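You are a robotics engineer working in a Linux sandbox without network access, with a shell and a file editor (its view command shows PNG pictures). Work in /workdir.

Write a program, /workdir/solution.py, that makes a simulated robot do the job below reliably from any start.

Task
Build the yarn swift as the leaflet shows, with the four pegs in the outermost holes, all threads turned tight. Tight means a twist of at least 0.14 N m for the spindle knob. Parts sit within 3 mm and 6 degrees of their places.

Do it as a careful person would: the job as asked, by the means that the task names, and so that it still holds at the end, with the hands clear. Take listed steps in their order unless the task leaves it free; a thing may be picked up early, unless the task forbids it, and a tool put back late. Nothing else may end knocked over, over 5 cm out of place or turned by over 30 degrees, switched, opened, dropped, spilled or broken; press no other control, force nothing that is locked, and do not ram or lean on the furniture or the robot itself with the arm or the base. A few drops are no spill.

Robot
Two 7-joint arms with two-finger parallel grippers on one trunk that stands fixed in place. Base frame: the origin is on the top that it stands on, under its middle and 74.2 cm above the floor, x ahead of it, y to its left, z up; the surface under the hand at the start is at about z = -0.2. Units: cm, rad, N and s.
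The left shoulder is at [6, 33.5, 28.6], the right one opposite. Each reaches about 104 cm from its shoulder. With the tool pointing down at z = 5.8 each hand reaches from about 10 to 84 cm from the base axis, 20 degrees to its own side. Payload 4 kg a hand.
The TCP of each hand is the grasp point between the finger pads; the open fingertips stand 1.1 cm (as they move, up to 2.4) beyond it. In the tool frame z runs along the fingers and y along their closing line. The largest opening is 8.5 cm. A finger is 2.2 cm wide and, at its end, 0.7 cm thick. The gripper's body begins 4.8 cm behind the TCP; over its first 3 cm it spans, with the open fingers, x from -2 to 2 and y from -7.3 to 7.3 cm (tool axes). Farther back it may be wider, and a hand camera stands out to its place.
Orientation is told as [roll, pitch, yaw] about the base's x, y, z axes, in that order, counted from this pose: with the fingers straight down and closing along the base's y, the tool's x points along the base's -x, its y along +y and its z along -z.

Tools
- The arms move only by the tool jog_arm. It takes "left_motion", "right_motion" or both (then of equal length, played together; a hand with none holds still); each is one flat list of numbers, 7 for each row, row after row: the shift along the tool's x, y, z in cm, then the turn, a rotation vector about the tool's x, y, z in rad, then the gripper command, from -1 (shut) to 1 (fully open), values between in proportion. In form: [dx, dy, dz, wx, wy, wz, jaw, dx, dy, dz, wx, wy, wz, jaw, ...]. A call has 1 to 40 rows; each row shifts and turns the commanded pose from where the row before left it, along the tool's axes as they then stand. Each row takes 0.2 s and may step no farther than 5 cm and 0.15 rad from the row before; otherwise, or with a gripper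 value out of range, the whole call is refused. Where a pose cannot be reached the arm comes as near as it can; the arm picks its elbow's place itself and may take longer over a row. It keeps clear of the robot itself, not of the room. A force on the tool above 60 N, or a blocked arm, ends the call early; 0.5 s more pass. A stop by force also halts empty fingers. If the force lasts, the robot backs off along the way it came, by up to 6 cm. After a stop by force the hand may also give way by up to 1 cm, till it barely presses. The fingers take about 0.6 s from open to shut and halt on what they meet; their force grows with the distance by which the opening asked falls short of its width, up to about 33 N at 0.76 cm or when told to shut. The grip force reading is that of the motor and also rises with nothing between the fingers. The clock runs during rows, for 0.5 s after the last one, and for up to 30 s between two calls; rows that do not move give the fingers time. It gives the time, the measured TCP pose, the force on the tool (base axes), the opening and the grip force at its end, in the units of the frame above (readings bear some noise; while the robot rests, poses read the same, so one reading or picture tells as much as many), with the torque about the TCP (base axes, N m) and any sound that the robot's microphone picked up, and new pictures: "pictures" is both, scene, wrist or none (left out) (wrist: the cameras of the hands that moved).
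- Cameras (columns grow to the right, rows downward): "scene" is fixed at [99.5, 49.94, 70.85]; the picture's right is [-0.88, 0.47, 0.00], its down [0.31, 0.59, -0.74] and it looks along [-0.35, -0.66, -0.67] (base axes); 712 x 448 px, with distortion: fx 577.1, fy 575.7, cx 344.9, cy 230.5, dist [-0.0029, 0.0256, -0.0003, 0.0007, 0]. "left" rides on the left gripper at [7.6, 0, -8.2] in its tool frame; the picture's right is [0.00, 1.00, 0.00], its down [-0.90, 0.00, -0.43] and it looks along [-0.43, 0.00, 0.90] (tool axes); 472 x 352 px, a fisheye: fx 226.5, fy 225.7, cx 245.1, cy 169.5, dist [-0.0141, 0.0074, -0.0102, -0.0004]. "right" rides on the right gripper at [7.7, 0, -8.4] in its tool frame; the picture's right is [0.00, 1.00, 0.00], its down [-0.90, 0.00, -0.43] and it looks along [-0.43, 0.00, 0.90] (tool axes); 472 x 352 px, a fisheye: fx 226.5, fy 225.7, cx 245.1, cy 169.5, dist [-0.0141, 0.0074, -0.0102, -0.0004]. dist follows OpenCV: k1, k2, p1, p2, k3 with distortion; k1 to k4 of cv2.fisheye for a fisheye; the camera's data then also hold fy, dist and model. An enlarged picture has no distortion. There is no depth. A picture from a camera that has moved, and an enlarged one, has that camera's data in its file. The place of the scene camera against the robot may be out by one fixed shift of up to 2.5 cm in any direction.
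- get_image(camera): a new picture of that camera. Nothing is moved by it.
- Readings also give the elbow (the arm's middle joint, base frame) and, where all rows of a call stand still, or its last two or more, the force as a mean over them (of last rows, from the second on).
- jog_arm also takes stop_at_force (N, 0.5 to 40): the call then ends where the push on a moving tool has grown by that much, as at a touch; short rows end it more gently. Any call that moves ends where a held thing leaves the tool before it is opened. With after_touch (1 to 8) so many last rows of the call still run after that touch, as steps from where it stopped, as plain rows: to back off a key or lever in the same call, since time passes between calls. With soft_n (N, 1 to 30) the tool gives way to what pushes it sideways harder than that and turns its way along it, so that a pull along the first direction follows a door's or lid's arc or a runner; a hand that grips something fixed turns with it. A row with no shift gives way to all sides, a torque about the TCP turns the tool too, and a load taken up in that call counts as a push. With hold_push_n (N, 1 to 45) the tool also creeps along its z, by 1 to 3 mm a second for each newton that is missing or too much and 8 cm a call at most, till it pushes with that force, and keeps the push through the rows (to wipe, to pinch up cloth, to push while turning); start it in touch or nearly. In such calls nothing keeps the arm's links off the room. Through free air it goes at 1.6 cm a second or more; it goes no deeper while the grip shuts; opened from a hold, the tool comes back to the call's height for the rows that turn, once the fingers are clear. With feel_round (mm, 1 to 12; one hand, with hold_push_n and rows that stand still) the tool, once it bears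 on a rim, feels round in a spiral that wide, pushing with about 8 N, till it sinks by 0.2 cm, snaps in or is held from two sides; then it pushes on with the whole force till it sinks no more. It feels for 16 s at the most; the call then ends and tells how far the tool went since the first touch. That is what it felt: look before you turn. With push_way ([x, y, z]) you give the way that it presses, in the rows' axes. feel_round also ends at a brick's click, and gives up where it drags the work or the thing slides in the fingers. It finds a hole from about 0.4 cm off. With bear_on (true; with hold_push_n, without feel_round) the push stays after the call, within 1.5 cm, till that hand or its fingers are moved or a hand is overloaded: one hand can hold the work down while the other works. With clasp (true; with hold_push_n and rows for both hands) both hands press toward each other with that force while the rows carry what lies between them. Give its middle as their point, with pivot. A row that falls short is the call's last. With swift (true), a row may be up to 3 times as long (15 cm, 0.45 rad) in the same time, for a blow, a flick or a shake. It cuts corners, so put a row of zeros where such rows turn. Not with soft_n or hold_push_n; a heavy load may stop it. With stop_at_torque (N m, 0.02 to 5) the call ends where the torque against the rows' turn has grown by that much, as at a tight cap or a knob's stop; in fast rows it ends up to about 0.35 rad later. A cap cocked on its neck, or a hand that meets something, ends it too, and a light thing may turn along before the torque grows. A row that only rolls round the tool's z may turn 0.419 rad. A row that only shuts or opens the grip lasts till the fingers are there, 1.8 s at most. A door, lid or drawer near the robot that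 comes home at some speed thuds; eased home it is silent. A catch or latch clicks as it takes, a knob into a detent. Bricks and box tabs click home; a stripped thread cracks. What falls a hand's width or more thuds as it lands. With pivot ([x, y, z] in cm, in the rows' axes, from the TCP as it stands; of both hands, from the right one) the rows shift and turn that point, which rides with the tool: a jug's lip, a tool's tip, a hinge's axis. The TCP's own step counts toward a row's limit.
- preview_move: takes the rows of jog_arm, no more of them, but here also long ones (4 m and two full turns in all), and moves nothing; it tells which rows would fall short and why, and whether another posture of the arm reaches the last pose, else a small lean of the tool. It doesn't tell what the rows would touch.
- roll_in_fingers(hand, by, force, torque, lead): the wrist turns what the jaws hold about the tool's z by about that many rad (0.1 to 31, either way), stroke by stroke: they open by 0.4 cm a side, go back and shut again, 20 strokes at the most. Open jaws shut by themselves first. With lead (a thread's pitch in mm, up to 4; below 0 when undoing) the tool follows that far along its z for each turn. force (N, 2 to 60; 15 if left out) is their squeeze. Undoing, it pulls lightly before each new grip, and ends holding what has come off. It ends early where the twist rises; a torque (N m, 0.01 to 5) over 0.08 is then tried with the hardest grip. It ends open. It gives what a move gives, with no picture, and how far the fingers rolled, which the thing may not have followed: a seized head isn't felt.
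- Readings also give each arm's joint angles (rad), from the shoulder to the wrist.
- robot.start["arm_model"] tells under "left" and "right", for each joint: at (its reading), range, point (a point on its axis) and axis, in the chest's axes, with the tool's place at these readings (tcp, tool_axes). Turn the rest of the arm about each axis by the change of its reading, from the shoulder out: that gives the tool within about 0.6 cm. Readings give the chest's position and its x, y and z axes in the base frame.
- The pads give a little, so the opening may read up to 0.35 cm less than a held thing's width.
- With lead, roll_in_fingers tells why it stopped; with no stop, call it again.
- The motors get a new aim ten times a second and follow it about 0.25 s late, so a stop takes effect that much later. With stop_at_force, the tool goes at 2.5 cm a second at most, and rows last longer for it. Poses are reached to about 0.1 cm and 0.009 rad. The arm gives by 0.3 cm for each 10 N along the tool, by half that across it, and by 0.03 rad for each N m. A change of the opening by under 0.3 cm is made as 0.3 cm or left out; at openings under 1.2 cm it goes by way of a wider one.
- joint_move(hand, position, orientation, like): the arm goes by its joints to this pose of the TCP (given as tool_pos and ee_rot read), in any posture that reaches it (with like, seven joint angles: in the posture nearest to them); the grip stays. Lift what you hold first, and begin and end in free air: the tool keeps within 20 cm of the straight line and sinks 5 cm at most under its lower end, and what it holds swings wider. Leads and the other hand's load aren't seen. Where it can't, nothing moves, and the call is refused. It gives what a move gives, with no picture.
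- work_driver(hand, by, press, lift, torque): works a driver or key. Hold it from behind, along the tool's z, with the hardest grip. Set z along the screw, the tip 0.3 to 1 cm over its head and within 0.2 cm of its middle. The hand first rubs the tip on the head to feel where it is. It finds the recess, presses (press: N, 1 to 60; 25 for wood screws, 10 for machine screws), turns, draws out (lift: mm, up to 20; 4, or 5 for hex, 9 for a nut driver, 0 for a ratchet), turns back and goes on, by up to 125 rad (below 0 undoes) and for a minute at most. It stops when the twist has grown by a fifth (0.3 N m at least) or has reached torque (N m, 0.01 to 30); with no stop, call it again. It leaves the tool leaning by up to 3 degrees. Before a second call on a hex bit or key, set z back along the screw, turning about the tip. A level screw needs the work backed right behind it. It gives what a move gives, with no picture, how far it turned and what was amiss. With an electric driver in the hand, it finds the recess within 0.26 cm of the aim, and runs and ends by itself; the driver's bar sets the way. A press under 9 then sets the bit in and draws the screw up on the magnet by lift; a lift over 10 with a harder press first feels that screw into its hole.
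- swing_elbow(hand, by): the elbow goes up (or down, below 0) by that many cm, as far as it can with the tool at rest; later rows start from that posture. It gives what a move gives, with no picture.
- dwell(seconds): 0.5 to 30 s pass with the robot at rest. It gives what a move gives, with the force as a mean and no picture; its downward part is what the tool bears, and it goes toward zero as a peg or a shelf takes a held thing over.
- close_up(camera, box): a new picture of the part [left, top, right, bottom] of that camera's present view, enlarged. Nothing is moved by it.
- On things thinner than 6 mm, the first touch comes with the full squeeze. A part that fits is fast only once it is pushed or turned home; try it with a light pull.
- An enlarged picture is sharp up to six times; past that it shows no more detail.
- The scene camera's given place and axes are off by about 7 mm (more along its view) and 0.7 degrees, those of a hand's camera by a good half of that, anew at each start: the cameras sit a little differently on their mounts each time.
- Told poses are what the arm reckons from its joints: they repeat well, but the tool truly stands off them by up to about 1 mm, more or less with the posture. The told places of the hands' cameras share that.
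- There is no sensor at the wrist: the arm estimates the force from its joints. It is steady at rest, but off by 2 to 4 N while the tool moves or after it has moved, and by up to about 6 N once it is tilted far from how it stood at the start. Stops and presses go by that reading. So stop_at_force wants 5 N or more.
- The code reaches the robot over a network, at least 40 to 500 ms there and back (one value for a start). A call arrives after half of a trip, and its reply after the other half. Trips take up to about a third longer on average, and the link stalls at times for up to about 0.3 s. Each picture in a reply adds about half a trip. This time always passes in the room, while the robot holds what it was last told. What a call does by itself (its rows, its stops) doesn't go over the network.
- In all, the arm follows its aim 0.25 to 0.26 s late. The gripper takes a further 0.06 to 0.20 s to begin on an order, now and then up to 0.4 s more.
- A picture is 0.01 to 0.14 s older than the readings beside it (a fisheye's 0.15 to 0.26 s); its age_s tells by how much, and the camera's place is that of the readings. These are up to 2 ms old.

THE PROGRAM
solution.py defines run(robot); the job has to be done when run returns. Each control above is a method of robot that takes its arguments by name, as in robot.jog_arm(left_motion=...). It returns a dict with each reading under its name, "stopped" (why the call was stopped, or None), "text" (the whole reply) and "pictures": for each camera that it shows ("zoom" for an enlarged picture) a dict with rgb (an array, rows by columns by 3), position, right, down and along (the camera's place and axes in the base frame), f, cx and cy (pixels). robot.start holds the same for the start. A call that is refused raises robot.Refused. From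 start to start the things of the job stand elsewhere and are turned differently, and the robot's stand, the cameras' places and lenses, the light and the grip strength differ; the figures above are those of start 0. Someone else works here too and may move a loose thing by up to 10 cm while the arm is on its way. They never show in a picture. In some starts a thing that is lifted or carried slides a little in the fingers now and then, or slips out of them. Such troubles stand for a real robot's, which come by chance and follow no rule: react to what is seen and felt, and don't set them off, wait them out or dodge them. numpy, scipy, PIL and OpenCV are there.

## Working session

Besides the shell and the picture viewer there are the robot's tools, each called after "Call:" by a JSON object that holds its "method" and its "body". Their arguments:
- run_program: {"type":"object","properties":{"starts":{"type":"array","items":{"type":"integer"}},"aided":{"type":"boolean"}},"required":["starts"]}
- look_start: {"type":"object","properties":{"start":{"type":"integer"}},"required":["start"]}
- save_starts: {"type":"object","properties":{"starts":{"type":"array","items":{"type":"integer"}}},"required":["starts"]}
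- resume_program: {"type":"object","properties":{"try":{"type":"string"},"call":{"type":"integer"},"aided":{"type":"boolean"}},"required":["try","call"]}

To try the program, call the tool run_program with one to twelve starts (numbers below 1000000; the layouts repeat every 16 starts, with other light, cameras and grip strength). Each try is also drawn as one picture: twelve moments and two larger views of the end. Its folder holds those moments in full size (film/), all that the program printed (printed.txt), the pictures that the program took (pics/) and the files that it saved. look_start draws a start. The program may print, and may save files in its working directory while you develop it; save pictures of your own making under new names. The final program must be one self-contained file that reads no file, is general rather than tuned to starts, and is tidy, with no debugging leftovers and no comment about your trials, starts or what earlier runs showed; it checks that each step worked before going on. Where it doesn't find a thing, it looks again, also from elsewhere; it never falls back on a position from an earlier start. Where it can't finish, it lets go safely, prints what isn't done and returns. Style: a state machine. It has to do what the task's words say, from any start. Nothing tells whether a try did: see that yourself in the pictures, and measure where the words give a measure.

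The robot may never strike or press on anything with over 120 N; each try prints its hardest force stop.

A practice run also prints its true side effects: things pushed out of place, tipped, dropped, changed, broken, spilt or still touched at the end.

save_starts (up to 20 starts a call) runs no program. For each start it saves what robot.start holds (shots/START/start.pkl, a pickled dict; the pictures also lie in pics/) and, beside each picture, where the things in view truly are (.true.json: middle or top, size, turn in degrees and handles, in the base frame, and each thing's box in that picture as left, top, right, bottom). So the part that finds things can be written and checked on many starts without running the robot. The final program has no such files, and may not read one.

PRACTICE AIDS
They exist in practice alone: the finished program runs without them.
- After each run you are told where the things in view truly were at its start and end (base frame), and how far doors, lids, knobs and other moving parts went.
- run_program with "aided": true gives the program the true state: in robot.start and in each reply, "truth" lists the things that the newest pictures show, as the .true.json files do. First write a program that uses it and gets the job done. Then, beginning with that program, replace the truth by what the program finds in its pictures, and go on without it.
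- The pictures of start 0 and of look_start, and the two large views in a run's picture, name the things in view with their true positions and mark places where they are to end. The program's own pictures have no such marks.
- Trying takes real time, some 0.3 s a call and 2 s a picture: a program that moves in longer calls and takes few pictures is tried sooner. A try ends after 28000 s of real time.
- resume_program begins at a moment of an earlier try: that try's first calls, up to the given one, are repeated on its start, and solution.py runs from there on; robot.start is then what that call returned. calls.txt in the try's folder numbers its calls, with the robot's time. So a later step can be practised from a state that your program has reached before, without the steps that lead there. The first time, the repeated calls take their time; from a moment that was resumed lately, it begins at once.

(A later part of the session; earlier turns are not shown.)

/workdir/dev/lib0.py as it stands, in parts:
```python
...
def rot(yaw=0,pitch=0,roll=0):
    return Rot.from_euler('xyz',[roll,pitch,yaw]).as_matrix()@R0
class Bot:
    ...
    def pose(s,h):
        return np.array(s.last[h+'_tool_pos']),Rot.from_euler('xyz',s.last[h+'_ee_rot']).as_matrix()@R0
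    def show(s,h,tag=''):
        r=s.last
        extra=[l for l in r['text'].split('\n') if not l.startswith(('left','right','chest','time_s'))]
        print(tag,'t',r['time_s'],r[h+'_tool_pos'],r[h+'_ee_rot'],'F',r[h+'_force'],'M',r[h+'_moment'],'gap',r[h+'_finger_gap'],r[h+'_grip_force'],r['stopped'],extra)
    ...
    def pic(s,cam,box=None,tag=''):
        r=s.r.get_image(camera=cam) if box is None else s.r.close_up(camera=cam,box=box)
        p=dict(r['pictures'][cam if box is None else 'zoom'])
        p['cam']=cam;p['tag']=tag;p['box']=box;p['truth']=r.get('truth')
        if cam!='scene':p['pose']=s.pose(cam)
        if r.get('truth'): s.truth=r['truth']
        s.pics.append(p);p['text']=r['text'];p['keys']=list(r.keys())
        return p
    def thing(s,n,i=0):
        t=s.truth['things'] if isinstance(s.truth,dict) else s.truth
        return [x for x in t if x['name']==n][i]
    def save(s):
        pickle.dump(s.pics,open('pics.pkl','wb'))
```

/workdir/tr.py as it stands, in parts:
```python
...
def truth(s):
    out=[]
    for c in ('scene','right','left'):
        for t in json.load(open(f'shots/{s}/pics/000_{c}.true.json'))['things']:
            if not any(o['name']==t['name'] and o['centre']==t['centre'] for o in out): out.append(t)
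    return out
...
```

View /workdir/v/a.png

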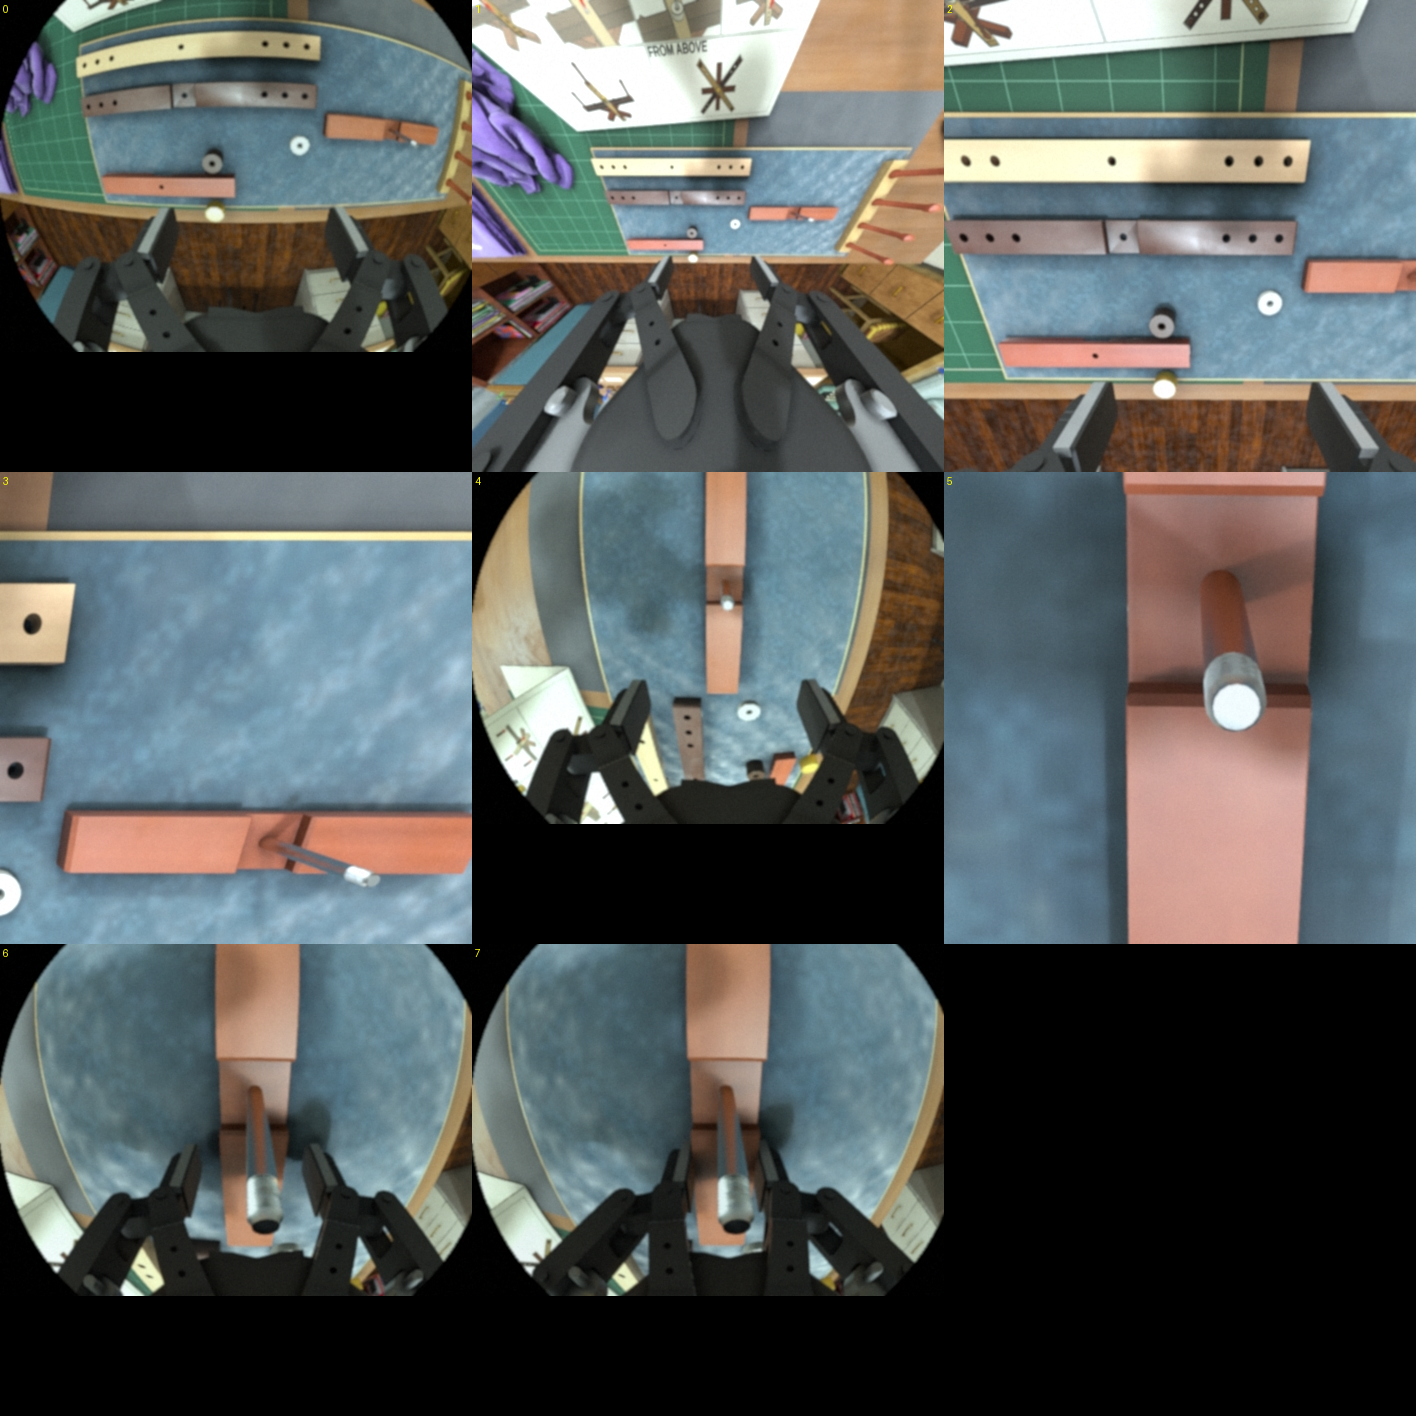

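```bash
cd /workdir; python3 - <<'E'
import pickle,numpy as np
np.set_printoptions(precision=4,suppress=True)
P=pickle.load(open('runs/003_start14/pics.pkl','rb'))
for p in P[:8]:
    t,R=p['pose']; print(p['box'],p['position'],R.T@(p['position']-t),R.T@p['along'],R.T@p['right'],p['f'],p['cx'],p['cy'])
E
cat > dev/lib1.py <<'E'
class Bot2(Bot):
    def __init__(s,robot):
        super().__init__(robot)
        s.cmd={h:s.pose(h) for h in s.jaw}
    def path(s,h,pts,gap=None,step=4,turn=.14,hold=0,tag='go',**kw):
        if gap is not None: s.jaw[h]=float(np.clip(gap/8.5*2-1,-1,1))
        p0,Ra=s.cmd[h]; out=[]
        for p,R in pts:
            if R is None:R=Ra
            if p is None:p=p0
            p=np.array(p,float)
            w=Rot.from_matrix(Ra.T@R).as_rotvec()
            n=int(max(1,np.ceil(np.linalg.norm(p-p0)/step-1e-6),np.ceil(np.linalg.norm(w)/turn)))
            Rc=Ra
            for i in range(n):
                out.append(list(Rc.T@(p-p0)/n)+list(w/n)+[s.jaw[h]])
                Rc=Rc@Rot.from_rotvec(w/n).as_matrix()
            p0,Ra=p,R
        out+=[[0,0,0,0,0,0,s.jaw[h]]]*hold
        for i in range(0,len(out),40):
            s.last=s.r.jog_arm(**{h+'_motion':[float(x) for r in out[i:i+40] for x in r]},**kw)
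            if s.last['stopped']:break
        s.cmd[h]=(p0,Ra)
        pm,Rm=s.pose(h)
        s.show(h,f'{tag} err {np.round(pm-p0,2)} {np.round(Rot.from_matrix(Rm@Ra.T).as_rotvec()*1000)}')
        if s.last['stopped'] or 'hold_push_n' in kw or 'soft_n' in kw: s.cmd[h]=s.pose(h)
        return s.last
    def go(s,h,p=None,R=None,**kw): return s.path(h,[(p,R)],**kw)
    def rel(s,h,d,**kw): return s.go(h,s.cmd[h][0]+np.array(d,float),**kw)
    def exact(s,h,p,R,tol=.03,n=4):
        p=np.array(p,float); q=p.copy(); Q=R
        for i in range(n):
            s.path(h,[(q+[.4,.4,2.2],Rot.from_rotvec([0,0,.02]).as_matrix()@Q),(q+[0,0,1.6],Q),(None,None),(q,Q)],step=.8,tag='exact')
            pm,Rm=s.pose(h); e=p-pm
            print('   miss',np.round(e,2),np.round(Rot.from_matrix(R@Rm.T).as_rotvec()*1000), s.last[h+'_joint angles'])
            if np.linalg.norm(e[:2])<tol: break
            q=q+e; Q=R@Rm.T@Q
E
cat > dev/e2.py <<'E'
def run(robot):
    b=Bot2(robot); h='right'
    b.rel('left',[-5,25,0])
    for P,R in (([58,-10,16],rot(0)),([55,2,16],rot(-np.pi/2)),([54,2,16],rot(-np.pi+.01,.35)),([54,15,16],rot(-np.pi+.01,.35))):
        b.go(h,np.array(P)+[0,0,3],R)
        b.exact(h,P,R,tol=0.005,n=4)
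        for i in range(4): b.rel(h,[0,0,-.5],step=.25)
        b.last=robot.dwell(seconds=3); b.show(h,'dwell')
        b.rel(h,[0,0,-2],step=.5,stop_at_force=5)
        b.rel(h,[0,0,8])
        p=b.pic(h); print(p['position'],p['along'],p['right'])
        p=b.pic(h,[200,100,290,170]); print(p['position'],p['along'],p['right'])
        p=b.pic(h); print(p['position'],p['along'],p['right'])
        p=b.pic(h,[100,100,190,170]); print(p['position'],p['along'],p['right'])
E
cat dev/lib0.py dev/lib1.py dev/e2.py > solution.py
```

```text
None [ 50.23 -22.    33.39] [ 7.6762 -0.0124 -8.4608] [-0.4288  0.0004  0.9034] [ 0.0001  1.     -0.0004] 226.5 245.1 169.5
[0, 0, 472, 352] [ 50.17 -21.91  33.36] [ 7.7367  0.0774 -8.4309] [-0.4289  0.0004  0.9033] [ 0.0001  1.     -0.0003] 110.0 235.8 235.8
[100, 20, 372, 220] [ 50.17 -21.92  33.38] [ 7.7366  0.0674 -8.451 ] [-0.4292  0.0002  0.9032] [-0.0001  1.     -0.0001] 274.8 258.3 332.6
[300, 50, 420, 140] [ 50.17 -21.92  33.37] [ 7.7366  0.0674 -8.441 ] [-0.4291  0.0002  0.9033] [-0.0001  1.     -0.0002] 522.2 -130.3 477.3
None [57.7   5.45 22.53] [ 7.634  -0.0363 -8.4695] [-0.4296  0.001   0.903 ] [ 0.002   1.     -0.0001] 226.5 245.1 169.5
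[200, 100, 290, 170] [57.69  5.45 22.55] [ 7.6341 -0.0463 -8.4895] [-0.4297  0.0013  0.903 ] [ 0.0025  1.     -0.0003] 1131.6 236.5 417.2
None [57.89  5.44 11.91] [ 7.6871 -0.0379 -8.4846] [-0.4299 -0.0001  0.9029] [-0.0003  1.     -0.    ] 226.5 245.1 169.5
None [57.88  5.45 11.9 ] [ 7.6832 -0.0385 -8.4554] [-0.43   -0.0002  0.9029] [-0.0005  1.      0.    ] 226.5 245.1 169.5
```

Call:
{"method": "run_program", "body": {"starts": [14], "aided": true}}

```text
start 14: the program ran to its end; ended at 111 s after 65 calls; force stops 0; side effects: none; picture: runs/004_start14/film.png
truly, at the start (base frame, cm): cross foot middle [68.0, -36.4, 1.6], turned 90.0 degrees; spacer bush middle [63.5, -27.3, 2.0], turned 80.0 degrees; dark swift arm middle [53.4, -31.1, 1.6], turned 90.0 degrees; pale swift arm middle [46.4, -31.1, 1.6], turned 90.0 degrees; nylon collar middle [61.3, -14.1, 1.2], turned -64.0 degrees; yarn peg middle [67.9, 22.7, 6.4], turned 90.0 degrees; yarn peg middle [61.3, 22.7, 6.4], turned 90.0 degrees; yarn peg middle [54.7, 22.8, 6.4], turned 90.0 degrees; yarn peg middle [48.1, 22.8, 6.4], turned 90.0 degrees; spindle knob middle [73.2, -27.7, 1.7], turned 34.0 degrees; yarn swift leaflet middle [27.7, -31.4, 13.6], turned 93.0 degrees; swift base middle [57.9, 1.8, 5.0], turned 90.0 degrees; yarn swift project board middle [57.8, -12.3, 1.2], turned 90.0 degrees; duster middle [40.5, 43.7, 1.3], its own corners [[46.2, 41.6, 1.0], [45.7, 49.8, -0.2], [32.4, 37.2, -0.2], [37.6, 30.0, 0.0]], 32% lying open
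truly, at the end (base frame, cm): cross foot middle [68.0, -36.4, 1.6], turned 90.0 degrees; spacer bush middle [63.5, -27.3, 2.0], turned 80.0 degrees; dark swift arm middle [53.4, -31.1, 1.6], turned 90.0 degrees; pale swift arm middle [46.4, -31.1, 1.6], turned 90.0 degrees; nylon collar middle [61.3, -14.1, 1.2], turned -64.0 degrees; yarn peg middle [67.9, 22.7, 6.4], turned 90.0 degrees; yarn peg middle [61.3, 22.7, 6.4], turned 90.0 degrees; yarn peg middle [54.7, 22.8, 6.4], turned 90.0 degrees; yarn peg middle [48.1, 22.8, 6.4], turned 90.0 degrees; spindle knob middle [73.2, -27.7, 1.7], turned 34.0 degrees; swift base middle [57.9, 1.8, 5.0], turned 90.0 degrees; duster middle [40.5, 43.7, 1.3], its own corners [[46.2, 41.6, 1.0], [45.7, 49.8, -0.2], [32.4, 37.2, -0.2], [37.6, 30.0, 0.0]], 32% lying open; yarn swift project board middle [57.8, -12.3, 1.2], turned 90.0 degrees
 ]
go err [-0.01  0.02 -0.07] [-0.  1.  1.] t 86.6 [53.99, 15.02, 18.93] [0.0, 0.349, -3.131] F [0.3, -1.3, -0.7] M [0.1, 0.01, 0.08] gap 8.53 0.1 None []
exact err [-0.01  0.   -0.05] [-2.  3. -0.] t 88.8 [53.99, 15.0, 15.95] [0.002, 0.347, -3.131] F [-1.6, 1.0, 1.1] M [-0.12, -0.12, 0.05] gap 8.53 0.1 None []
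   miss [0.01 0.   0.05] [ 2. -3.  0.] [0.733, 0.885, -0.387, 1.082, 0.663, 1.091, -1.225]
exact err [ 0.03  0.   -0.08] [ 1.  1. -0.] t 91.3 [54.04, 15.0, 15.97] [-0.003, 0.352, -3.133] F [-1.4, -0.4, 1.2] M [-0.07, -0.07, 0.09] gap 8.53 0.0 None []
   miss [-0.04  0.    0.03] [-3.  2.  0.] [0.735, 0.88, -0.379, 1.093, 0.66, 1.075, -1.229]
exact err [ 0.   -0.01 -0.07] [-6. -1.  3.] t 93.8 [53.97, 14.99, 16.01] [0.007, 0.352, -3.126] F [1.4, 0.2, 1.7] M [-0.12, 0.24, 0.09] gap 8.53 0.1 None []
   miss [ 0.03  0.01 -0.01] [ 7.  2. -3.] [0.745, 0.881, -0.37, 1.084, 0.656, 1.087, -1.22]
exact err [-0.02 -0.01 -0.02] [-5. -0. -2.] t 96.2 [53.98, 15.0, 16.05] [-0.001, 0.349, -3.137] F [0.1, -0.6, 1.2] M [0.05, 0.09, 0.1] gap 8.53 0.0 None []
   miss [ 0.02  0.   -0.05] [-1. -1.  5.] [0.744, 0.878, -0.365, 1.086, 0.646, 1.08, -1.223]
go err [-0.02  0.    0.05] [-5. -0. -2.] t 97.5 [53.98, 15.01, 15.62] [-0.001, 0.349, -3.137] F [0.3, 0.7, 0.5] M [-0.28, 0.08, 0.02] gap 8.53 0.0 None []
go err [0.02 0.01 0.07] [-5. -0. -2.] t 98.8 [54.02, 15.02, 15.14] [-0.001, 0.349, -3.137] F [0.4, 0.7, 1.6] M [-0.21, 0.07, 0.04] gap 8.53 0.0 None []
go err [-0.04 -0.05  0.02] [-5. -0. -2.] t 100.0 [53.96, 14.96, 14.59] [-0.001, 0.349, -3.137] F [1.2, 0.2, 1.6] M [-0.26, 0.14, -0.05] gap 8.53 0.1 None []
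go err [-0.04 -0.03 -0.02] [-5. -0. -2.] t 101.3 [53.96, 14.98, 14.05] [-0.001, 0.349, -3.137] F [-0.7, 0.4, 1.4] M [-0.06, -0.22, 0.16] gap 8.53 0.2 None []
dwell t 105.2 [53.99, 15.0, 14.11] [-0.001, 0.349, -3.137] F [-1.0, 0.2, 1.3] M [-0.03, -0.26, 0.16] gap 8.53 0.1 None []
go err [-0.03  0.07 -0.02] [-5. -0. -2.] t 106.8 [53.97, 15.08, 12.05] [-0.001, 0.349, -3.137] F [0.5, -0.5, 0.8] M [-0.03, 0.04, 0.05] gap 8.53 0.0 None []
go err [-0.04  0.    0.09] [-5. -0. -2.] t 108.3 [53.96, 15.01, 20.16] [-0.001, 0.349, -3.137] F [0.0, 0.6, 0.0] M [-0.24, -0.05, 0.04] gap 8.53 0.2 None []
[58.27 15.04 30.72] [-0.0958  0.0015 -0.9954] [ 0.0057 -1.     -0.002 ]
[58.27 15.04 30.69] [-0.096   0.0013 -0.9953] [ 0.0057 -1.     -0.0018]
[58.27 15.04 30.7 ] [-0.0959  0.0014 -0.9954] [ 0.0057 -1.     -0.0019]
[58.27 15.04 30.7 ] [-0.0959  0.0014 -0.9954] [ 0.0057 -1.     -0.002 ]
```

```bash
cd /workdir; cat runs/*4_start14/printed.txt | sed 's/M \[.*//' 
```

```text
go err [ 0.06 -0.04  0.02] [-2.  2.  0.] t 2.4 [40.02, 34.31, 29.15] [-0.002, 0.002, 0.0] F [0.7, -1.1, -1.7] 
go err [-0.03  0.06 -0.05] [-2.  0. -4.] t 4.8 [57.97, -9.94, 18.95] [-0.002, 0.0, -0.004] F [-0.7, 0.0, -0.1] 
exact err [-0.02  0.   -0.07] [ 0. -1.  0.] t 7.1 [57.98, -10.0, 15.93] [0.0, -0.001, 0.0] F [-1.4, -1.7, 0.6] 
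   miss [0.02 0.   0.07] [0. 1. 0.] [-0.073, 1.028, -1.175, 1.236, 0.925, 1.428, 2.138]
exact err [-0.01 -0.07 -0.07] [1. 0. 2.] t 9.5 [58.01, -10.07, 16.0] [0.001, 0.001, 0.002] F [0.5, 0.6, -0.3] 
   miss [-0.01  0.07  0.  ] [-1. -1. -2.] [-0.077, 1.033, -1.189, 1.232, 0.932, 1.436, 2.14]
exact err [ 0.02 -0.11 -0.1 ] [1. 1. 2.] t 12.0 [58.03, -10.04, 15.97] [0.0, 0.001, 0.0] F [-1.0, 0.4, 0.6] 
   miss [-0.03  0.04  0.03] [ 0. -1.  0.] [-0.073, 1.03, -1.178, 1.23, 0.925, 1.435, 2.142]
exact err [ 0.01 -0.07 -0.03] [-1.  1.  4.] t 14.5 [57.99, -9.96, 16.07] [-0.002, 0.0, 0.002] F [-0.8, 1.7, 0.5] 
   miss [ 0.01 -0.04 -0.07] [ 2.  0. -2.] [-0.072, 1.031, -1.187, 1.23, 0.934, 1.44, 2.135]
go err [-0.03 -0.07 -0.07] [-3.  1.  4.] t 15.8 [57.95, -9.96, 15.53] [-0.004, 0.0, 0.002] F [-2.0, 1.1, 0.9] 
go err [-0.03 -0.04 -0.06] [-3.  1.  4.] t 17.1 [57.95, -9.93, 15.04] [-0.004, 0.0, 0.002] F [-1.2, -0.1, -0.1] 
go err [ 0.03 -0.05 -0.04] [-3.  1.  4.] t 18.3 [58.01, -9.94, 14.56] [-0.004, 0.0, 0.002] F [-0.9, 0.7, 0.9] 
go err [ 0.03 -0.06 -0.03] [-3.  1.  4.] t 19.6 [58.01, -9.95, 14.07] [-0.004, 0.0, 0.002] F [0.1, 1.4, 1.6] 
dwell t 23.5 [58.01, -9.95, 14.07] [-0.002, 0.0, 0.002] F [-0.1, 1.1, 1.7] 
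go err [ 0.01 -0.06 -0.06] [-3.  1.  4.] t 25.2 [57.99, -9.95, 12.04] [-0.004, 0.0, 0.002] F [-1.8, -0.8, 3.3] 
go err [-0.02 -0.05 -0.02] [-1. -1.  4.] t 26.6 [57.96, -9.94, 20.08] [-0.002, -0.002, 0.002] F [-0.9, 0.7, 0.7] 
[50.27 -9.95 28.51] [ 0.4304 -0.0013 -0.9026] [-0.0014  1.     -0.0021]
[50.28 -9.94 28.52] [ 0.4301 -0.0013 -0.9028] [-0.0014  1.     -0.0021]
[50.28 -9.94 28.52] [ 0.4302 -0.0013 -0.9028] [-0.0014  1.     -0.0021]
[50.28 -9.95 28.52] [ 0.4302 -0.0014 -0.9027] [-0.0014  1.     -0.0022]
go err [-0.03 -0.05 -0.09] [ 0.  5. -3.] t 32.1 [54.97, 1.95, 18.91] [-0.005, 0.0, -1.574] F [0.5, 0.3, 0.5] 
exact err [ 0.03 -0.1  -0.03] [-0.  3.  4.] t 34.4 [55.03, 1.9, 15.97] [-0.003, 0.0, -1.567] F [-1.8, 0.6, 1.2] 
   miss [-0.03  0.1   0.03] [ 0. -3. -4.] [0.269, 0.965, -0.855, 1.075, 0.684, 1.367, 0.56]
exact err [-0.01 -0.06 -0.03] [-4.  3.  2.] t 36.8 [54.96, 2.04, 16.0] [0.0, -0.004, -1.573] F [-0.4, 0.8, 1.7] 
   miss [ 0.04 -0.04  0.  ] [ 4. -0.  2.] [0.279, 0.962, -0.843, 1.073, 0.679, 1.367, 0.555]
exact err [ 0.04 -0.07 -0.09] [-2. -0.  3.] t 39.3 [55.05, 1.99, 15.94] [0.003, 0.002, -1.569] F [0.3, 1.1, 1.2] 
   miss [-0.05  0.01  0.06] [-2.  3. -2.] [0.267, 0.965, -0.862, 1.08, 0.695, 1.363, 0.55]
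exact err [-0.06 -0.13 -0.13] [-2. -2.  0.] t 41.8 [54.9, 1.94, 15.96] [0.002, 0.0, -1.574] F [-0.1, 0.9, 2.6] 
   miss [0.1  0.06 0.04] [0. 2. 3.] [0.271, 0.96, -0.853, 1.086, 0.686, 1.358, 0.546]
go err [ 0.02 -0.03 -0.09] [-0. -3.  0.] t 43.0 [54.98, 2.04, 15.5] [0.003, 0.002, -1.574] F [-1.9, 0.8, 0.5] 
go err [ 0.05 -0.   -0.08] [-0. -3.  0.] t 44.3 [55.01, 2.07, 15.01] [0.003, 0.002, -1.574] F [-0.5, -1.2, 1.8] 
go err [ 0.04 -0.14 -0.08] [-2. -3.  0.] t 45.6 [55.0, 1.93, 14.51] [0.003, 0.0, -1.574] F [-0.7, -1.1, 1.1] 
go err [-0.03 -0.04 -0.03] [-0. -3.  0.] t 46.8 [54.93, 2.03, 14.06] [0.003, 0.002, -1.574] F [-0.2, 0.0, 2.4] 
dwell t 50.7 [54.93, 2.03, 14.06] [0.003, 0.002, -1.574] F [-0.3, -0.2, 2.5] 
go err [ 0.05 -0.07 -0.07] [-2. -3.  0.] t 52.4 [55.01, 2.0, 12.02] [0.003, 0.0, -1.574] F [0.4, 1.5, 1.4] 
go err [ 0.02 -0.04 -0.15] [-0. -3.  0.] t 54.4 [54.98, 2.03, 19.94] [0.003, 0.002, -1.574] F [0.3, -0.8, 0.7] 
[54.97  9.69 28.41] [ 5.000e-04 -4.291e-01 -9.033e-01] [ 1.     -0.0039  0.0024]
[54.97  9.69 28.42] [ 6.000e-04 -4.290e-01 -9.033e-01] [ 1.     -0.004   0.0025]
[54.97  9.69 28.42] [ 7.000e-04 -4.290e-01 -9.033e-01] [ 1.     -0.004   0.0026]
[54.97  9.69 28.42] [ 7.000e-04 -4.290e-01 -9.033e-01] [ 1.     -0.004   0.0026]
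go err [ 0.05 -0.02 -0.09] [-2. -1. -0.] t 59.9 [54.05, 1.98, 18.91] [0.002, 0.351, -3.131] F [-0.4, 0.2, 1.1] 
exact err [ 0.   -0.04 -0.13] [-4.  1. -1.] t 62.2 [54.0, 1.96, 15.87] [0.004, 0.349, -3.131] F [-1.5, -0.1, 0.5] 
   miss [0.   0.04 0.13] [ 4. -1.  1.] [0.524, 0.675, -0.377, 1.51, 0.663, 0.845, -1.197]
exact err [ 0.04  0.02 -0.01] [ 1. -2.  4.] t 65.6 [54.04, 2.06, 16.12] [-0.005, 0.353, -3.129] F [-1.0, -0.8, 0.5] 
   miss [-0.04 -0.06 -0.12] [-5.  3. -4.] [0.51, 0.672, -0.396, 1.513, 0.674, 0.841, -1.203]
exact err [ 0.06 -0.01 -0.08] [1. 2. 2.] t 68.1 [54.02, 1.97, 15.93] [0.0, 0.346, -3.133] F [0.2, 0.9, 2.1] 
   miss [-0.02  0.03  0.07] [ 0. -4.  1.] [0.513, 0.677, -0.389, 1.506, 0.665, 0.85, -1.197]
exact err [ 0.02 -0.03 -0.04] [-8.  1.  4.] t 70.5 [53.96, 1.98, 16.04] [0.009, 0.351, -3.127] F [-0.6, 0.6, -0.1] 
   miss [ 0.04  0.02 -0.04] [ 8.  1. -2.] [0.525, 0.674, -0.379, 1.508, 0.665, 0.853, -1.197]
go err [ 0.05  0.01 -0.02] [-6.  1.  4.] t 71.8 [53.99, 2.02, 15.56] [0.007, 0.351, -3.127] F [0.0, 0.5, 1.7] 
go err [ 0.05 -0.01 -0.03] [-8.  1.  4.] t 73.1 [53.99, 2.0, 15.05] [0.009, 0.351, -3.127] F [0.4, 1.0, 2.1] 
go err [ 0.04 -0.01 -0.  ] [-6.  1.  4.] t 74.4 [53.98, 2.0, 14.58] [0.007, 0.351, -3.127] F [-0.5, -0.3, 1.1] 
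go err [ 0.04 -0.01 -0.02] [-6.  1.  4.] t 75.7 [53.98, 2.0, 14.06] [0.007, 0.351, -3.127] F [0.1, 0.4, 0.6] 
dwell t 79.5 [53.99, 2.0, 14.08] [0.007, 0.351, -3.127] F [0.0, 0.1, 0.3] 
go err [-0.01 -0.06 -0.06] [-8.  1.  4.] t 81.2 [53.93, 1.95, 12.02] [0.009, 0.351, -3.127] F [-0.7, 0.9, 1.6] 
go err [ 0.   -0.08  0.03] [-6.  1.  2.] t 82.5 [53.94, 1.93, 20.11] [0.007, 0.351, -3.129] F [1.1, -0.5, -1.5] 
[58.26  2.08 30.7 ] [-0.0946 -0.0075 -0.9955] [ 0.0103 -0.9999  0.0065]
[58.26  2.09 30.66] [-0.0948 -0.008  -0.9954] [ 0.0105 -0.9999  0.007 ]
[58.26  2.09 30.65] [-0.095  -0.0081 -0.9954] [ 0.0105 -0.9999  0.0071]
[58.26  2.09 30.66] [-0.0949 -0.008  -0.9954] [ 0.0105 -0.9999  0.007 ]
go err [-0.01  0.02 -0.07] [-0.  1.  1.] t 86.6 [53.99, 15.02, 18.93] [0.0, 0.349, -3.131] F [0.3, -1.3, -0.7] 
exact err [-0.01  0.   -0.05] [-2.  3. -0.] t 88.8 [53.99, 15.0, 15.95] [0.002, 0.347, -3.131] F [-1.6, 1.0, 1.1] 
   miss [0.01 0.   0.05] [ 2. -3.  0.] [0.733, 0.885, -0.387, 1.082, 0.663, 1.091, -1.225]
exact err [ 0.03  0.   -0.08] [ 1.  1. -0.] t 91.3 [54.04, 15.0, 15.97] [-0.003, 0.352, -3.133] F [-1.4, -0.4, 1.2] 
   miss [-0.04  0.    0.03] [-3.  2.  0.] [0.735, 0.88, -0.379, 1.093, 0.66, 1.075, -1.229]
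exact err [ 0.   -0.01 -0.07] [-6. -1.  3.] t 93.8 [53.97, 14.99, 16.01] [0.007, 0.352, -3.126] F [1.4, 0.2, 1.7] 
   miss [ 0.03  0.01 -0.01] [ 7.  2. -3.] [0.745, 0.881, -0.37, 1.084, 0.656, 1.087, -1.22]
exact err [-0.02 -0.01 -0.02] [-5. -0. -2.] t 96.2 [53.98, 15.0, 16.05] [-0.001, 0.349, -3.137] F [0.1, -0.6, 1.2] 
   miss [ 0.02  0.   -0.05] [-1. -1.  5.] [0.744, 0.878, -0.365, 1.086, 0.646, 1.08, -1.223]
go err [-0.02  0.    0.05] [-5. -0. -2.] t 97.5 [53.98, 15.01, 15.62] [-0.001, 0.349, -3.137] F [0.3, 0.7, 0.5] 
go err [0.02 0.01 0.07] [-5. -0. -2.] t 98.8 [54.02, 15.02, 15.14] [-0.001, 0.349, -3.137] F [0.4, 0.7, 1.6] 
go err [-0.04 -0.05  0.02] [-5. -0. -2.] t 100.0 [53.96, 14.96, 14.59] [-0.001, 0.349, -3.137] F [1.2, 0.2, 1.6] 
go err [-0.04 -0.03 -0.02] [-5. -0. -2.] t 101.3 [53.96, 14.98, 14.05] [-0.001, 0.349, -3.137] F [-0.7, 0.4, 1.4] 
dwell t 105.2 [53.99, 15.0, 14.11] [-0.001, 0.349, -3.137] F [-1.0, 0.2, 1.3] 
go err [-0.03  0.07 -0.02] [-5. -0. -2.] t 106.8 [53.97, 15.08, 12.05] [-0.001, 0.349, -3.137] F [0.5, -0.5, 0.8] 
go err [-0.04  0.    0.09] [-5. -0. -2.] t 108.3 [53.96, 15.01, 20.16] [-0.001, 0.349, -3.137] F [0.0, 0.6, 0.0] 
[58.27 15.04 30.72] [-0.0958  0.0015 -0.9954] [ 0.0057 -1.     -0.002 ]
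[58.27 15.04 30.69] [-0.096   0.0013 -0.9953] [ 0.0057 -1.     -0.0018]
[58.27 15.04 30.7 ] [-0.0959  0.0014 -0.9954] [ 0.0057 -1.     -0.0019]
[58.27 15.04 30.7 ] [-0.0959  0.0014 -0.9954] [ 0.0057 -1.     -0.002 ]
```

```bash
cd /workdir; cat >> dev/lib1.py <<'E'
    def zoom_at(s,cam,P,half=38,tag=''):
        c=dict(s.r.start['pictures'][cam]) if cam in s.r.start.get('pictures',{}) else None
        if cam=='scene':
            if c is None: c=s.pic('scene')
            d=np.array(P)-c['position']; u=c['cx']+c['f']*d@c['right']/(d@c['along']); v=c['cy']+c['f']*d@c['down']/(d@c['along']); W,H=712,448
        else:
            p,R=s.pose(cam); d=R.T@(np.array(P)-p)-[7.65,0,-8.3]
            x,y,z=d[1],d@[-.903,0,-.429],d@[-.429,0,.903]; r=np.hypot(x,y)+1e-9; th=np.arctan2(r,z)
            u=245+226*th*x/r; v=169.5+226*th*y/r; W,H=472,352
        u=np.clip(u,half,W-half);v=np.clip(v,half,H-half)
        return s.pic(cam,[int(u-half),int(v-half),int(u+half),int(v+half)],tag)
    def tell(s,*names):
        for n in names:
            t=s.truth['things'] if isinstance(s.truth,dict) else s.truth
            for x in t:
                if x['name']==n: print('     ',n,x['centre'],x['yaw'],x['tilt'],x['foot_top_z'],{k:v for k,v in x.items() if k not in('name','centre','yaw','tilt','foot_top_z','size','box')})
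def unit(a): return np.array([np.cos(a),np.sin(a),0])
def yawpath(p0,p1,y0,y1,t0,t1):
    n=int(max(2,abs(y1-y0)/.5+1))
    return [(np.array(p0)+(np.array(p1)-p0)*k/n,rot(y0+(y1-y0)*k/n,t0+(t1-t0)*k/n)) for k in range(1,n+1)]
Z=np.array([0,0,1.])
def at(p,z): return np.array([p[0],p[1],z],float)
E
cat > dev/e3.py <<'E'
def run(robot):
  b=Bot2(robot); h='right'
  try:
    T={n:b.thing(n) for n in ('cross foot','spacer bush','dark swift arm','pale swift arm','nylon collar','spindle knob','swift base')}
    b.rel('left',[-5,30,0])
    z0=T['swift base']['foot_top_z'][0]; top=T['swift base']['foot_top_z'][1]
    st={'y':0,'t':0}
    def travel(p,y,t,**kw):
        b.path(h,yawpath(b.cmd[h][0],p,st['y'],y,st['t'],t),**kw); st['y']=y; st['t']=t
    def base():
        b.zoom_at('scene',T['swift base']['centre'],40); t=b.thing('swift base'); return np.array(t['centre']),np.radians(t['yaw'])
    for name,dy,zb,off,tilt,zg in (('cross foot',90,0,4.3,.35,2.9),('spacer bush',0,1.9,0,0,3.1),('dark swift arm',45,4.5,4.3,.35,2.9),('pale swift arm',135,4.5,4.3,.35,2.9),('nylon collar',0,6.4,0,0,2.6),('spindle knob',0,7.35,0,0,2.8)):
        print('=====',name)
        t=T[name]; c=np.array(t['centre']); a=np.radians(t['yaw']) if off else np.pi/2
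        y=a-np.pi
        g=c+off*unit(y)
        travel(at(g,16),y,tilt,gap=5.5)
        b.go(h,at(g,z0+6))
        b.pic(h,tag='pre'); b.zoom_at(h,at(c,t['foot_top_z'][1]),tag='pre')
        b.go(h,at(g,z0+zg),step=1,stop_at_force=8)
        b.go(h,gap=0)
        b.zoom_at(h,at(c,t['foot_top_z'][1]),tag='gripped')
        hole=b.cmd[h][1].T@(at(c,t['foot_top_z'][1])-b.cmd[h][0])
        H=lambda:b.cmd[h][0]+b.cmd[h][1]@hole
        b.go(h,at(g,top+zg+3),step=2)
        S,ba=base()
        y2={90:ba-1.5*np.pi,0:-np.pi/2,45:ba+np.pi/4-np.pi,135:ba+.75*np.pi-2*np.pi}[dy]
        g2=S+off*unit(y2)
        travel(at(g2,top+zg+2),y2,tilt,step=2,turn=.1)
        b.zoom_at('scene',S+[0,0,3],40); b.tell(name,'swift base')
        lo=top+zg-(0.95 if dy in(90,135) else 0)
        b.go(h,at(g2,lo+.3),step=.5)
        b.pic(h,tag='above'); b.zoom_at(h,H(),tag='above')
        b.go(h,at(g2,max(lo-1,z0+zb+zg)),step=.2,stop_at_force=5)
        b.zoom_at('scene',S+[0,0,3],40); b.tell(name,'swift base')
        if b.last['stopped'] and name!='spindle knob':
            b.go(h,hold=1,hold_push_n=6,feel_round=4,tag='feel')
            b.zoom_at('scene',S+[0,0,3],40); b.tell(name,'swift base')
            g2=b.cmd[h][0]
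        if name=='spindle knob': break
        b.go(h,at(g2,z0+zb+zg-.3),step=.4,stop_at_force=6)
        b.pic(h,tag='seated')
        b.zoom_at('scene',S,40); b.tell(name,'swift base')
        b.go(h,gap=5.0)
        b.go(h,at(g2,16),step=2)
        b.pic(h,tag='after'); b.zoom_at(h,at(S,top),tag='tip')
  finally:
    b.save()
E
cat dev/lib0.py dev/lib1.py dev/e3.py > solution.py
```

```text
(no output)
```

Call:
{"method": "run_program", "body": {"starts": [14], "aided": true}}

```text
start 14: the program crashed; ended at 16 s after 10 calls; force stops 0; side effects: wj swift foot is still touched; picture: runs/005_start14/film.png
truly, at the start (base frame, cm): cross foot middle [68.0, -36.4, 1.6], turned 90.0 degrees; spacer bush middle [63.5, -27.3, 2.0], turned 80.0 degrees; dark swift arm middle [53.4, -31.1, 1.6], turned 90.0 degrees; pale swift arm middle [46.4, -31.1, 1.6], turned 90.0 degrees; nylon collar middle [61.3, -14.1, 1.2], turned -64.0 degrees; yarn peg middle [67.9, 22.7, 6.4], turned 90.0 degrees; yarn peg middle [61.3, 22.7, 6.4], turned 90.0 degrees; yarn peg middle [54.7, 22.8, 6.4], turned 90.0 degrees; yarn peg middle [48.1, 22.8, 6.4], turned 90.0 degrees; spindle knob middle [73.2, -27.7, 1.7], turned 34.0 degrees; yarn swift leaflet middle [27.7, -31.4, 13.6], turned 93.0 degrees; swift base middle [57.9, 1.8, 5.0], turned 90.0 degrees; yarn swift project board middle [57.8, -12.3, 1.2], turned 90.0 degrees; duster middle [40.5, 43.7, 1.3], its own corners [[46.2, 41.6, 1.0], [45.7, 49.8, -0.2], [32.4, 37.2, -0.2], [37.6, 30.0, 0.0]], 32% lying open
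truly, at the end (base frame, cm): cross foot middle [68.0, -36.3, 13.3], turned 90.0 degrees; spacer bush middle [63.5, -27.3, 2.0], turned 80.0 degrees; dark swift arm middle [53.4, -31.1, 1.6], turned 90.0 degrees; pale swift arm middle [46.4, -31.1, 1.6], turned 90.0 degrees; nylon collar middle [61.3, -14.1, 1.2], turned -64.0 degrees; yarn peg middle [67.9, 22.7, 6.4], turned 90.0 degrees; yarn peg middle [61.3, 22.7, 6.4], turned 90.0 degrees; yarn peg middle [54.7, 22.8, 6.4], turned 90.0 degrees; yarn peg middle [48.1, 22.8, 6.4], turned 90.0 degrees; spindle knob middle [73.2, -27.7, 1.7], turned 34.0 degrees; duster middle [40.5, 43.7, 1.3], its own corners [[46.2, 41.6, 1.0], [45.7, 49.8, -0.2], [32.4, 37.2, -0.2], [37.6, 30.0, 0.0]], 32% lying open; yarn swift project board middle [57.8, -12.3, 1.2], turned 90.0 degrees; yarn swift leaflet middle [27.7, -31.4, 13.6], turned 93.0 degrees; purple band t-shirt middle [38.9, -71.7, 4.1], its own corners (two of the hem, then the upper outer ends) [[52.0, -71.8, 0.2], [38.2, -74.2, -0.1], [49.3, -59.5, -0.1], [46.8, -78.2, -0.1]], the middle of its top edge [26.1, -68.8, 0.3], 13% lying open
go err [ 0.1  -0.01  0.08] [-2.  0.  0.] t 2.8 [40.06, 39.34, 29.21] [-0.002, 0.0, 0.0] F [2.1, -1.4, -1.4] M [0.2, 0.22, -0.29] gap 8.53 0.1 None []
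===== cross foot
go err [ 0.02  0.05 -0.02] [ 4.  7. -3.] t 6.0 [68.02, -40.65, 15.98] [-0.007, 0.354, -1.576] F [-1.5, 1.5, 1.7] M [-0.54, 0.03, 0.14] gap 5.51 0.1 None []
go err [-0.02  0.02  0.01] [1. 2. 0.] t 7.5 [67.98, -40.68, 6.71] [-0.002, 0.351, -1.571] F [-1.2, 0.9, 1.1] M [-0.25, -0.12, 0.27] gap 5.51 0.1 None []
go err [-0.01 -0.04 -0.06] [1. 2. 0.] t 10.7 [67.99, -40.74, 3.54] [-0.002, 0.351, -1.571] F [-0.6, 1.1, 1.3] M [-0.27, 0.0, 0.37] gap 5.51 0.0 None []
go err [ 0.   -0.06  0.  ] [-1.  2.  0.] t 12.7 [68.0, -40.76, 3.6] [-0.002, 0.349, -1.571] F [-1.3, 1.2, 1.0] M [-0.32, -0.03, 0.39] gap 3.4 34.2 None []
go err [-0.01  0.1   0.  ] [-3.  2.  0.] t 15.3 [67.99, -40.6, 15.3] [-0.002, 0.347, -1.571] F [0.5, -1.0, -1.9] M [0.01, 0.06, 0.06] gap 3.4 34.7 None []
Traceback (most recent call last):
  File "solution.py", line 136, in run
    S,ba=base()
         ~~~~^^
  File "solution.py", line 121, in base
    b.zoom_at('scene',T['swift base']['centre'],40); t=b.thing('swift base'); return np.array(t['centre']),np.radians(t['yaw'])
                                                       ~~~~~~~^^^^^^^^^^^^^^
  File "solution.py", line 49, in thing
    return [x for x in t if x['name']==n][i]
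           ~~~~~~~~~~~~~~~~~~~~~~~~~~~~~~^^^
IndexError: list index out of range
```

```bash
cd /workdir; cat runs/*5_start14/printed.txt | sed 's/M \[[^]]*\]//' 
```

```text
go err [ 0.1  -0.01  0.08] [-2.  0.  0.] t 2.8 [40.06, 39.34, 29.21] [-0.002, 0.0, 0.0] F [2.1, -1.4, -1.4]  gap 8.53 0.1 None []
===== cross foot
go err [ 0.02  0.05 -0.02] [ 4.  7. -3.] t 6.0 [68.02, -40.65, 15.98] [-0.007, 0.354, -1.576] F [-1.5, 1.5, 1.7]  gap 5.51 0.1 None []
go err [-0.02  0.02  0.01] [1. 2. 0.] t 7.5 [67.98, -40.68, 6.71] [-0.002, 0.351, -1.571] F [-1.2, 0.9, 1.1]  gap 5.51 0.1 None []
go err [-0.01 -0.04 -0.06] [1. 2. 0.] t 10.7 [67.99, -40.74, 3.54] [-0.002, 0.351, -1.571] F [-0.6, 1.1, 1.3]  gap 5.51 0.0 None []
go err [ 0.   -0.06  0.  ] [-1.  2.  0.] t 12.7 [68.0, -40.76, 3.6] [-0.002, 0.349, -1.571] F [-1.3, 1.2, 1.0]  gap 3.4 34.2 None []
go err [-0.01  0.1   0.  ] [-3.  2.  0.] t 15.3 [67.99, -40.6, 15.3] [-0.002, 0.347, -1.571] F [0.5, -1.0, -1.9]  gap 3.4 34.7 None []
Traceback (most recent call last):
  File "solution.py", line 136, in run
    S,ba=base()
         ~~~~^^
  File "solution.py", line 121, in base
    b.zoom_at('scene',T['swift base']['centre'],40); t=b.thing('swift base'); return np.array(t['centre']),np.radians(t['yaw'])
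                                                       ~~~~~~~^^^^^^^^^^^^^^
  File "solution.py", line 49, in thing
    return [x for x in t if x['name']==n][i]
           ~~~~~~~~~~~~~~~~~~~~~~~~~~~~~~^^^
IndexError: list index out of range
```

```bash
cd /workdir; sed -i "s/b.zoom_at('scene',T\['swift base'\]\['centre'\],40); t=/b.pic('scene'); t=/" dev/e3.py; cat dev/lib0.py dev/lib1.py dev/e3.py > solution.py
```

```text
(no output)
```

Call:
{"method": "run_program", "body": {"starts": [14], "aided": true}}

```text
start 14: the program crashed; ended at 16 s after 10 calls; force stops 0; side effects: wj swift foot is still touched; picture: runs/006_start14/film.png
truly, at the start (base frame, cm): cross foot middle [68.0, -36.4, 1.6], turned 90.0 degrees; spacer bush middle [63.5, -27.3, 2.0], turned 80.0 degrees; dark swift arm middle [53.4, -31.1, 1.6], turned 90.0 degrees; pale swift arm middle [46.4, -31.1, 1.6], turned 90.0 degrees; nylon collar middle [61.3, -14.1, 1.2], turned -64.0 degrees; yarn peg middle [67.9, 22.7, 6.4], turned 90.0 degrees; yarn peg middle [61.3, 22.7, 6.4], turned 90.0 degrees; yarn peg middle [54.7, 22.8, 6.4], turned 90.0 degrees; yarn peg middle [48.1, 22.8, 6.4], turned 90.0 degrees; spindle knob middle [73.2, -27.7, 1.7], turned 34.0 degrees; yarn swift leaflet middle [27.7, -31.4, 13.6], turned 93.0 degrees; swift base middle [57.9, 1.8, 5.0], turned 90.0 degrees; yarn swift project board middle [57.8, -12.3, 1.2], turned 90.0 degrees; duster middle [40.5, 43.7, 1.3], its own corners [[46.2, 41.6, 1.0], [45.7, 49.8, -0.2], [32.4, 37.2, -0.2], [37.6, 30.0, 0.0]], 32% lying open
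truly, at the end (base frame, cm): cross foot middle [67.9, -36.4, 13.3], turned 90.0 degrees; spacer bush middle [63.5, -27.3, 2.0], turned 80.0 degrees; dark swift arm middle [53.4, -31.1, 1.6], turned 90.0 degrees; pale swift arm middle [46.4, -31.1, 1.6], turned 90.0 degrees; nylon collar middle [61.3, -14.1, 1.2], turned -64.0 degrees; yarn peg middle [67.9, 22.7, 6.4], turned 90.0 degrees; yarn peg middle [61.3, 22.7, 6.4], turned 90.0 degrees; yarn peg middle [54.7, 22.8, 6.4], turned 90.0 degrees; yarn peg middle [48.1, 22.8, 6.4], turned 90.0 degrees; spindle knob middle [73.2, -27.7, 1.7], turned 34.0 degrees; duster middle [40.5, 43.7, 1.3], its own corners [[46.2, 41.6, 1.0], [45.7, 49.8, -0.2], [32.4, 37.2, -0.2], [37.6, 30.0, 0.0]], 32% lying open; yarn swift project board middle [57.8, -12.3, 1.2], turned 90.0 degrees; yarn swift leaflet middle [27.7, -31.4, 13.6], turned 93.0 degrees; purple band t-shirt middle [38.9, -71.7, 4.1], its own corners (two of the hem, then the upper outer ends) [[52.0, -71.8, 0.2], [38.2, -74.2, -0.1], [49.3, -59.5, -0.1], [46.8, -78.2, -0.1]], the middle of its top edge [26.1, -68.8, 0.3], 13% lying open
go err [0.1  0.03 0.09] [-2.  0.  0.] t 2.7 [40.06, 39.38, 29.22] [-0.002, 0.0, 0.0] F [1.1, -1.2, -0.9] M [0.19, 0.06, -0.31] gap 8.53 0.1 None []
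===== cross foot
go err [ 0.   -0.05  0.01] [1. 7. 0.] t 6.0 [68.0, -40.75, 16.01] [-0.007, 0.351, -1.573] F [-1.0, 1.9, 1.9] M [-0.58, 0.13, 0.14] gap 5.51 0.1 None []
go err [ 0.   -0.01 -0.03] [-1.  5.  4.] t 7.7 [68.0, -40.71, 6.67] [-0.005, 0.349, -1.569] F [-1.8, 0.2, 1.2] M [-0.12, -0.23, 0.23] gap 5.51 0.1 None []
go err [ 0.01 -0.01 -0.01] [-1.  4.  3.] t 10.9 [68.01, -40.71, 3.59] [-0.004, 0.349, -1.569] F [-1.5, 2.4, 1.1] M [-0.39, -0.14, 0.17] gap 5.51 0.0 None []
go err [ 0.01 -0.02  0.  ] [-1.  4.  3.] t 12.4 [68.01, -40.72, 3.6] [-0.004, 0.349, -1.569] F [-1.5, 1.4, 1.3] M [-0.28, -0.21, 0.2] gap 3.4 34.6 None []
go err [-0.05  0.02  0.01] [-3.  4.  3.] t 15.0 [67.95, -40.68, 15.31] [-0.004, 0.347, -1.569] F [-0.5, -1.1, -2.3] M [0.09, -0.01, 0.07] gap 3.4 35.0 None []
Traceback (most recent call last):
  File "solution.py", line 136, in run
    S,ba=base()
         ~~~~^^
  File "solution.py", line 121, in base
    b.pic('scene'); t=b.thing('swift base'); return np.array(t['centre']),np.radians(t['yaw'])
                      ~~~~~~~^^^^^^^^^^^^^^
  File "solution.py", line 49, in thing
    return [x for x in t if x['name']==n][i]
           ~~~~~~~~~~~~~~~~~~~~~~~~~~~~~~^^^
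IndexError: list index out of range
```

```bash
cd /workdir; cat runs/*6_start14/printed.txt | sed 's/M \[[^]]*\]//; s/^go err//' | cut -c1-260
```

```text
 [0.1  0.03 0.09] [-2.  0.  0.] t 2.7 [40.06, 39.38, 29.22] [-0.002, 0.0, 0.0] F [1.1, -1.2, -0.9]  gap 8.53 0.1 None []
===== cross foot
 [ 0.   -0.05  0.01] [1. 7. 0.] t 6.0 [68.0, -40.75, 16.01] [-0.007, 0.351, -1.573] F [-1.0, 1.9, 1.9]  gap 5.51 0.1 None []
 [ 0.   -0.01 -0.03] [-1.  5.  4.] t 7.7 [68.0, -40.71, 6.67] [-0.005, 0.349, -1.569] F [-1.8, 0.2, 1.2]  gap 5.51 0.1 None []
 [ 0.01 -0.01 -0.01] [-1.  4.  3.] t 10.9 [68.01, -40.71, 3.59] [-0.004, 0.349, -1.569] F [-1.5, 2.4, 1.1]  gap 5.51 0.0 None []
 [ 0.01 -0.02  0.  ] [-1.  4.  3.] t 12.4 [68.01, -40.72, 3.6] [-0.004, 0.349, -1.569] F [-1.5, 1.4, 1.3]  gap 3.4 34.6 None []
 [-0.05  0.02  0.01] [-3.  4.  3.] t 15.0 [67.95, -40.68, 15.31] [-0.004, 0.347, -1.569] F [-0.5, -1.1, -2.3]  gap 3.4 35.0 None []
Traceback (most recent call last):
  File "solution.py", line 136, in run
    S,ba=base()
         ~~~~^^
  File "solution.py", line 121, in base
    b.pic('scene'); t=b.thing('swift base'); return np.array(t['centre']),np.radians(t['yaw'])
                      ~~~~~~~^^^^^^^^^^^^^^
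  File "solution.py", line 49, in thing
    return [x for x in t if x['name']==n][i]
           ~~~~~~~~~~~~~~~~~~~~~~~~~~~~~~^^^
IndexError: list index out of range
```

```bash
cd /workdir; python3 - <<'E'
s=open('dev/e3.py').read()
s=s.replace("b.pic('scene'); t=b.thing('swift base');","t=T['swift base'];")
s=s.replace("b.pic(h,tag='after');","b.pic(h,tag='after'); T['swift base']=b.thing('swift base'); b.tell(name,'swift base');")
s=s.replace("b.zoom_at('scene',S+[0,0,3],40)","b.zoom_at('left',S+[0,0,3],40)").replace("b.zoom_at('scene',S,40)","b.zoom_at('left',S,40)")
s=s.replace("b.rel('left',[-5,30,0])","b.go('left',[40,34,16],rot(-.5,-.6)); b.pic('left')")
open('dev/e3.py','w').write(s)
E
cat dev/lib0.py dev/lib1.py dev/e3.py > solution.py; cat > last.sh <<'E'
d=$(ls -d runs/* | tail -${1:-1} | head -1); echo $d; sed 's/M \[[^]]*\]//; s/^go err//' $d/printed.txt | cut -c1-${2:-260}
E
chmod +x last.sh
```

```text
(no output)
```

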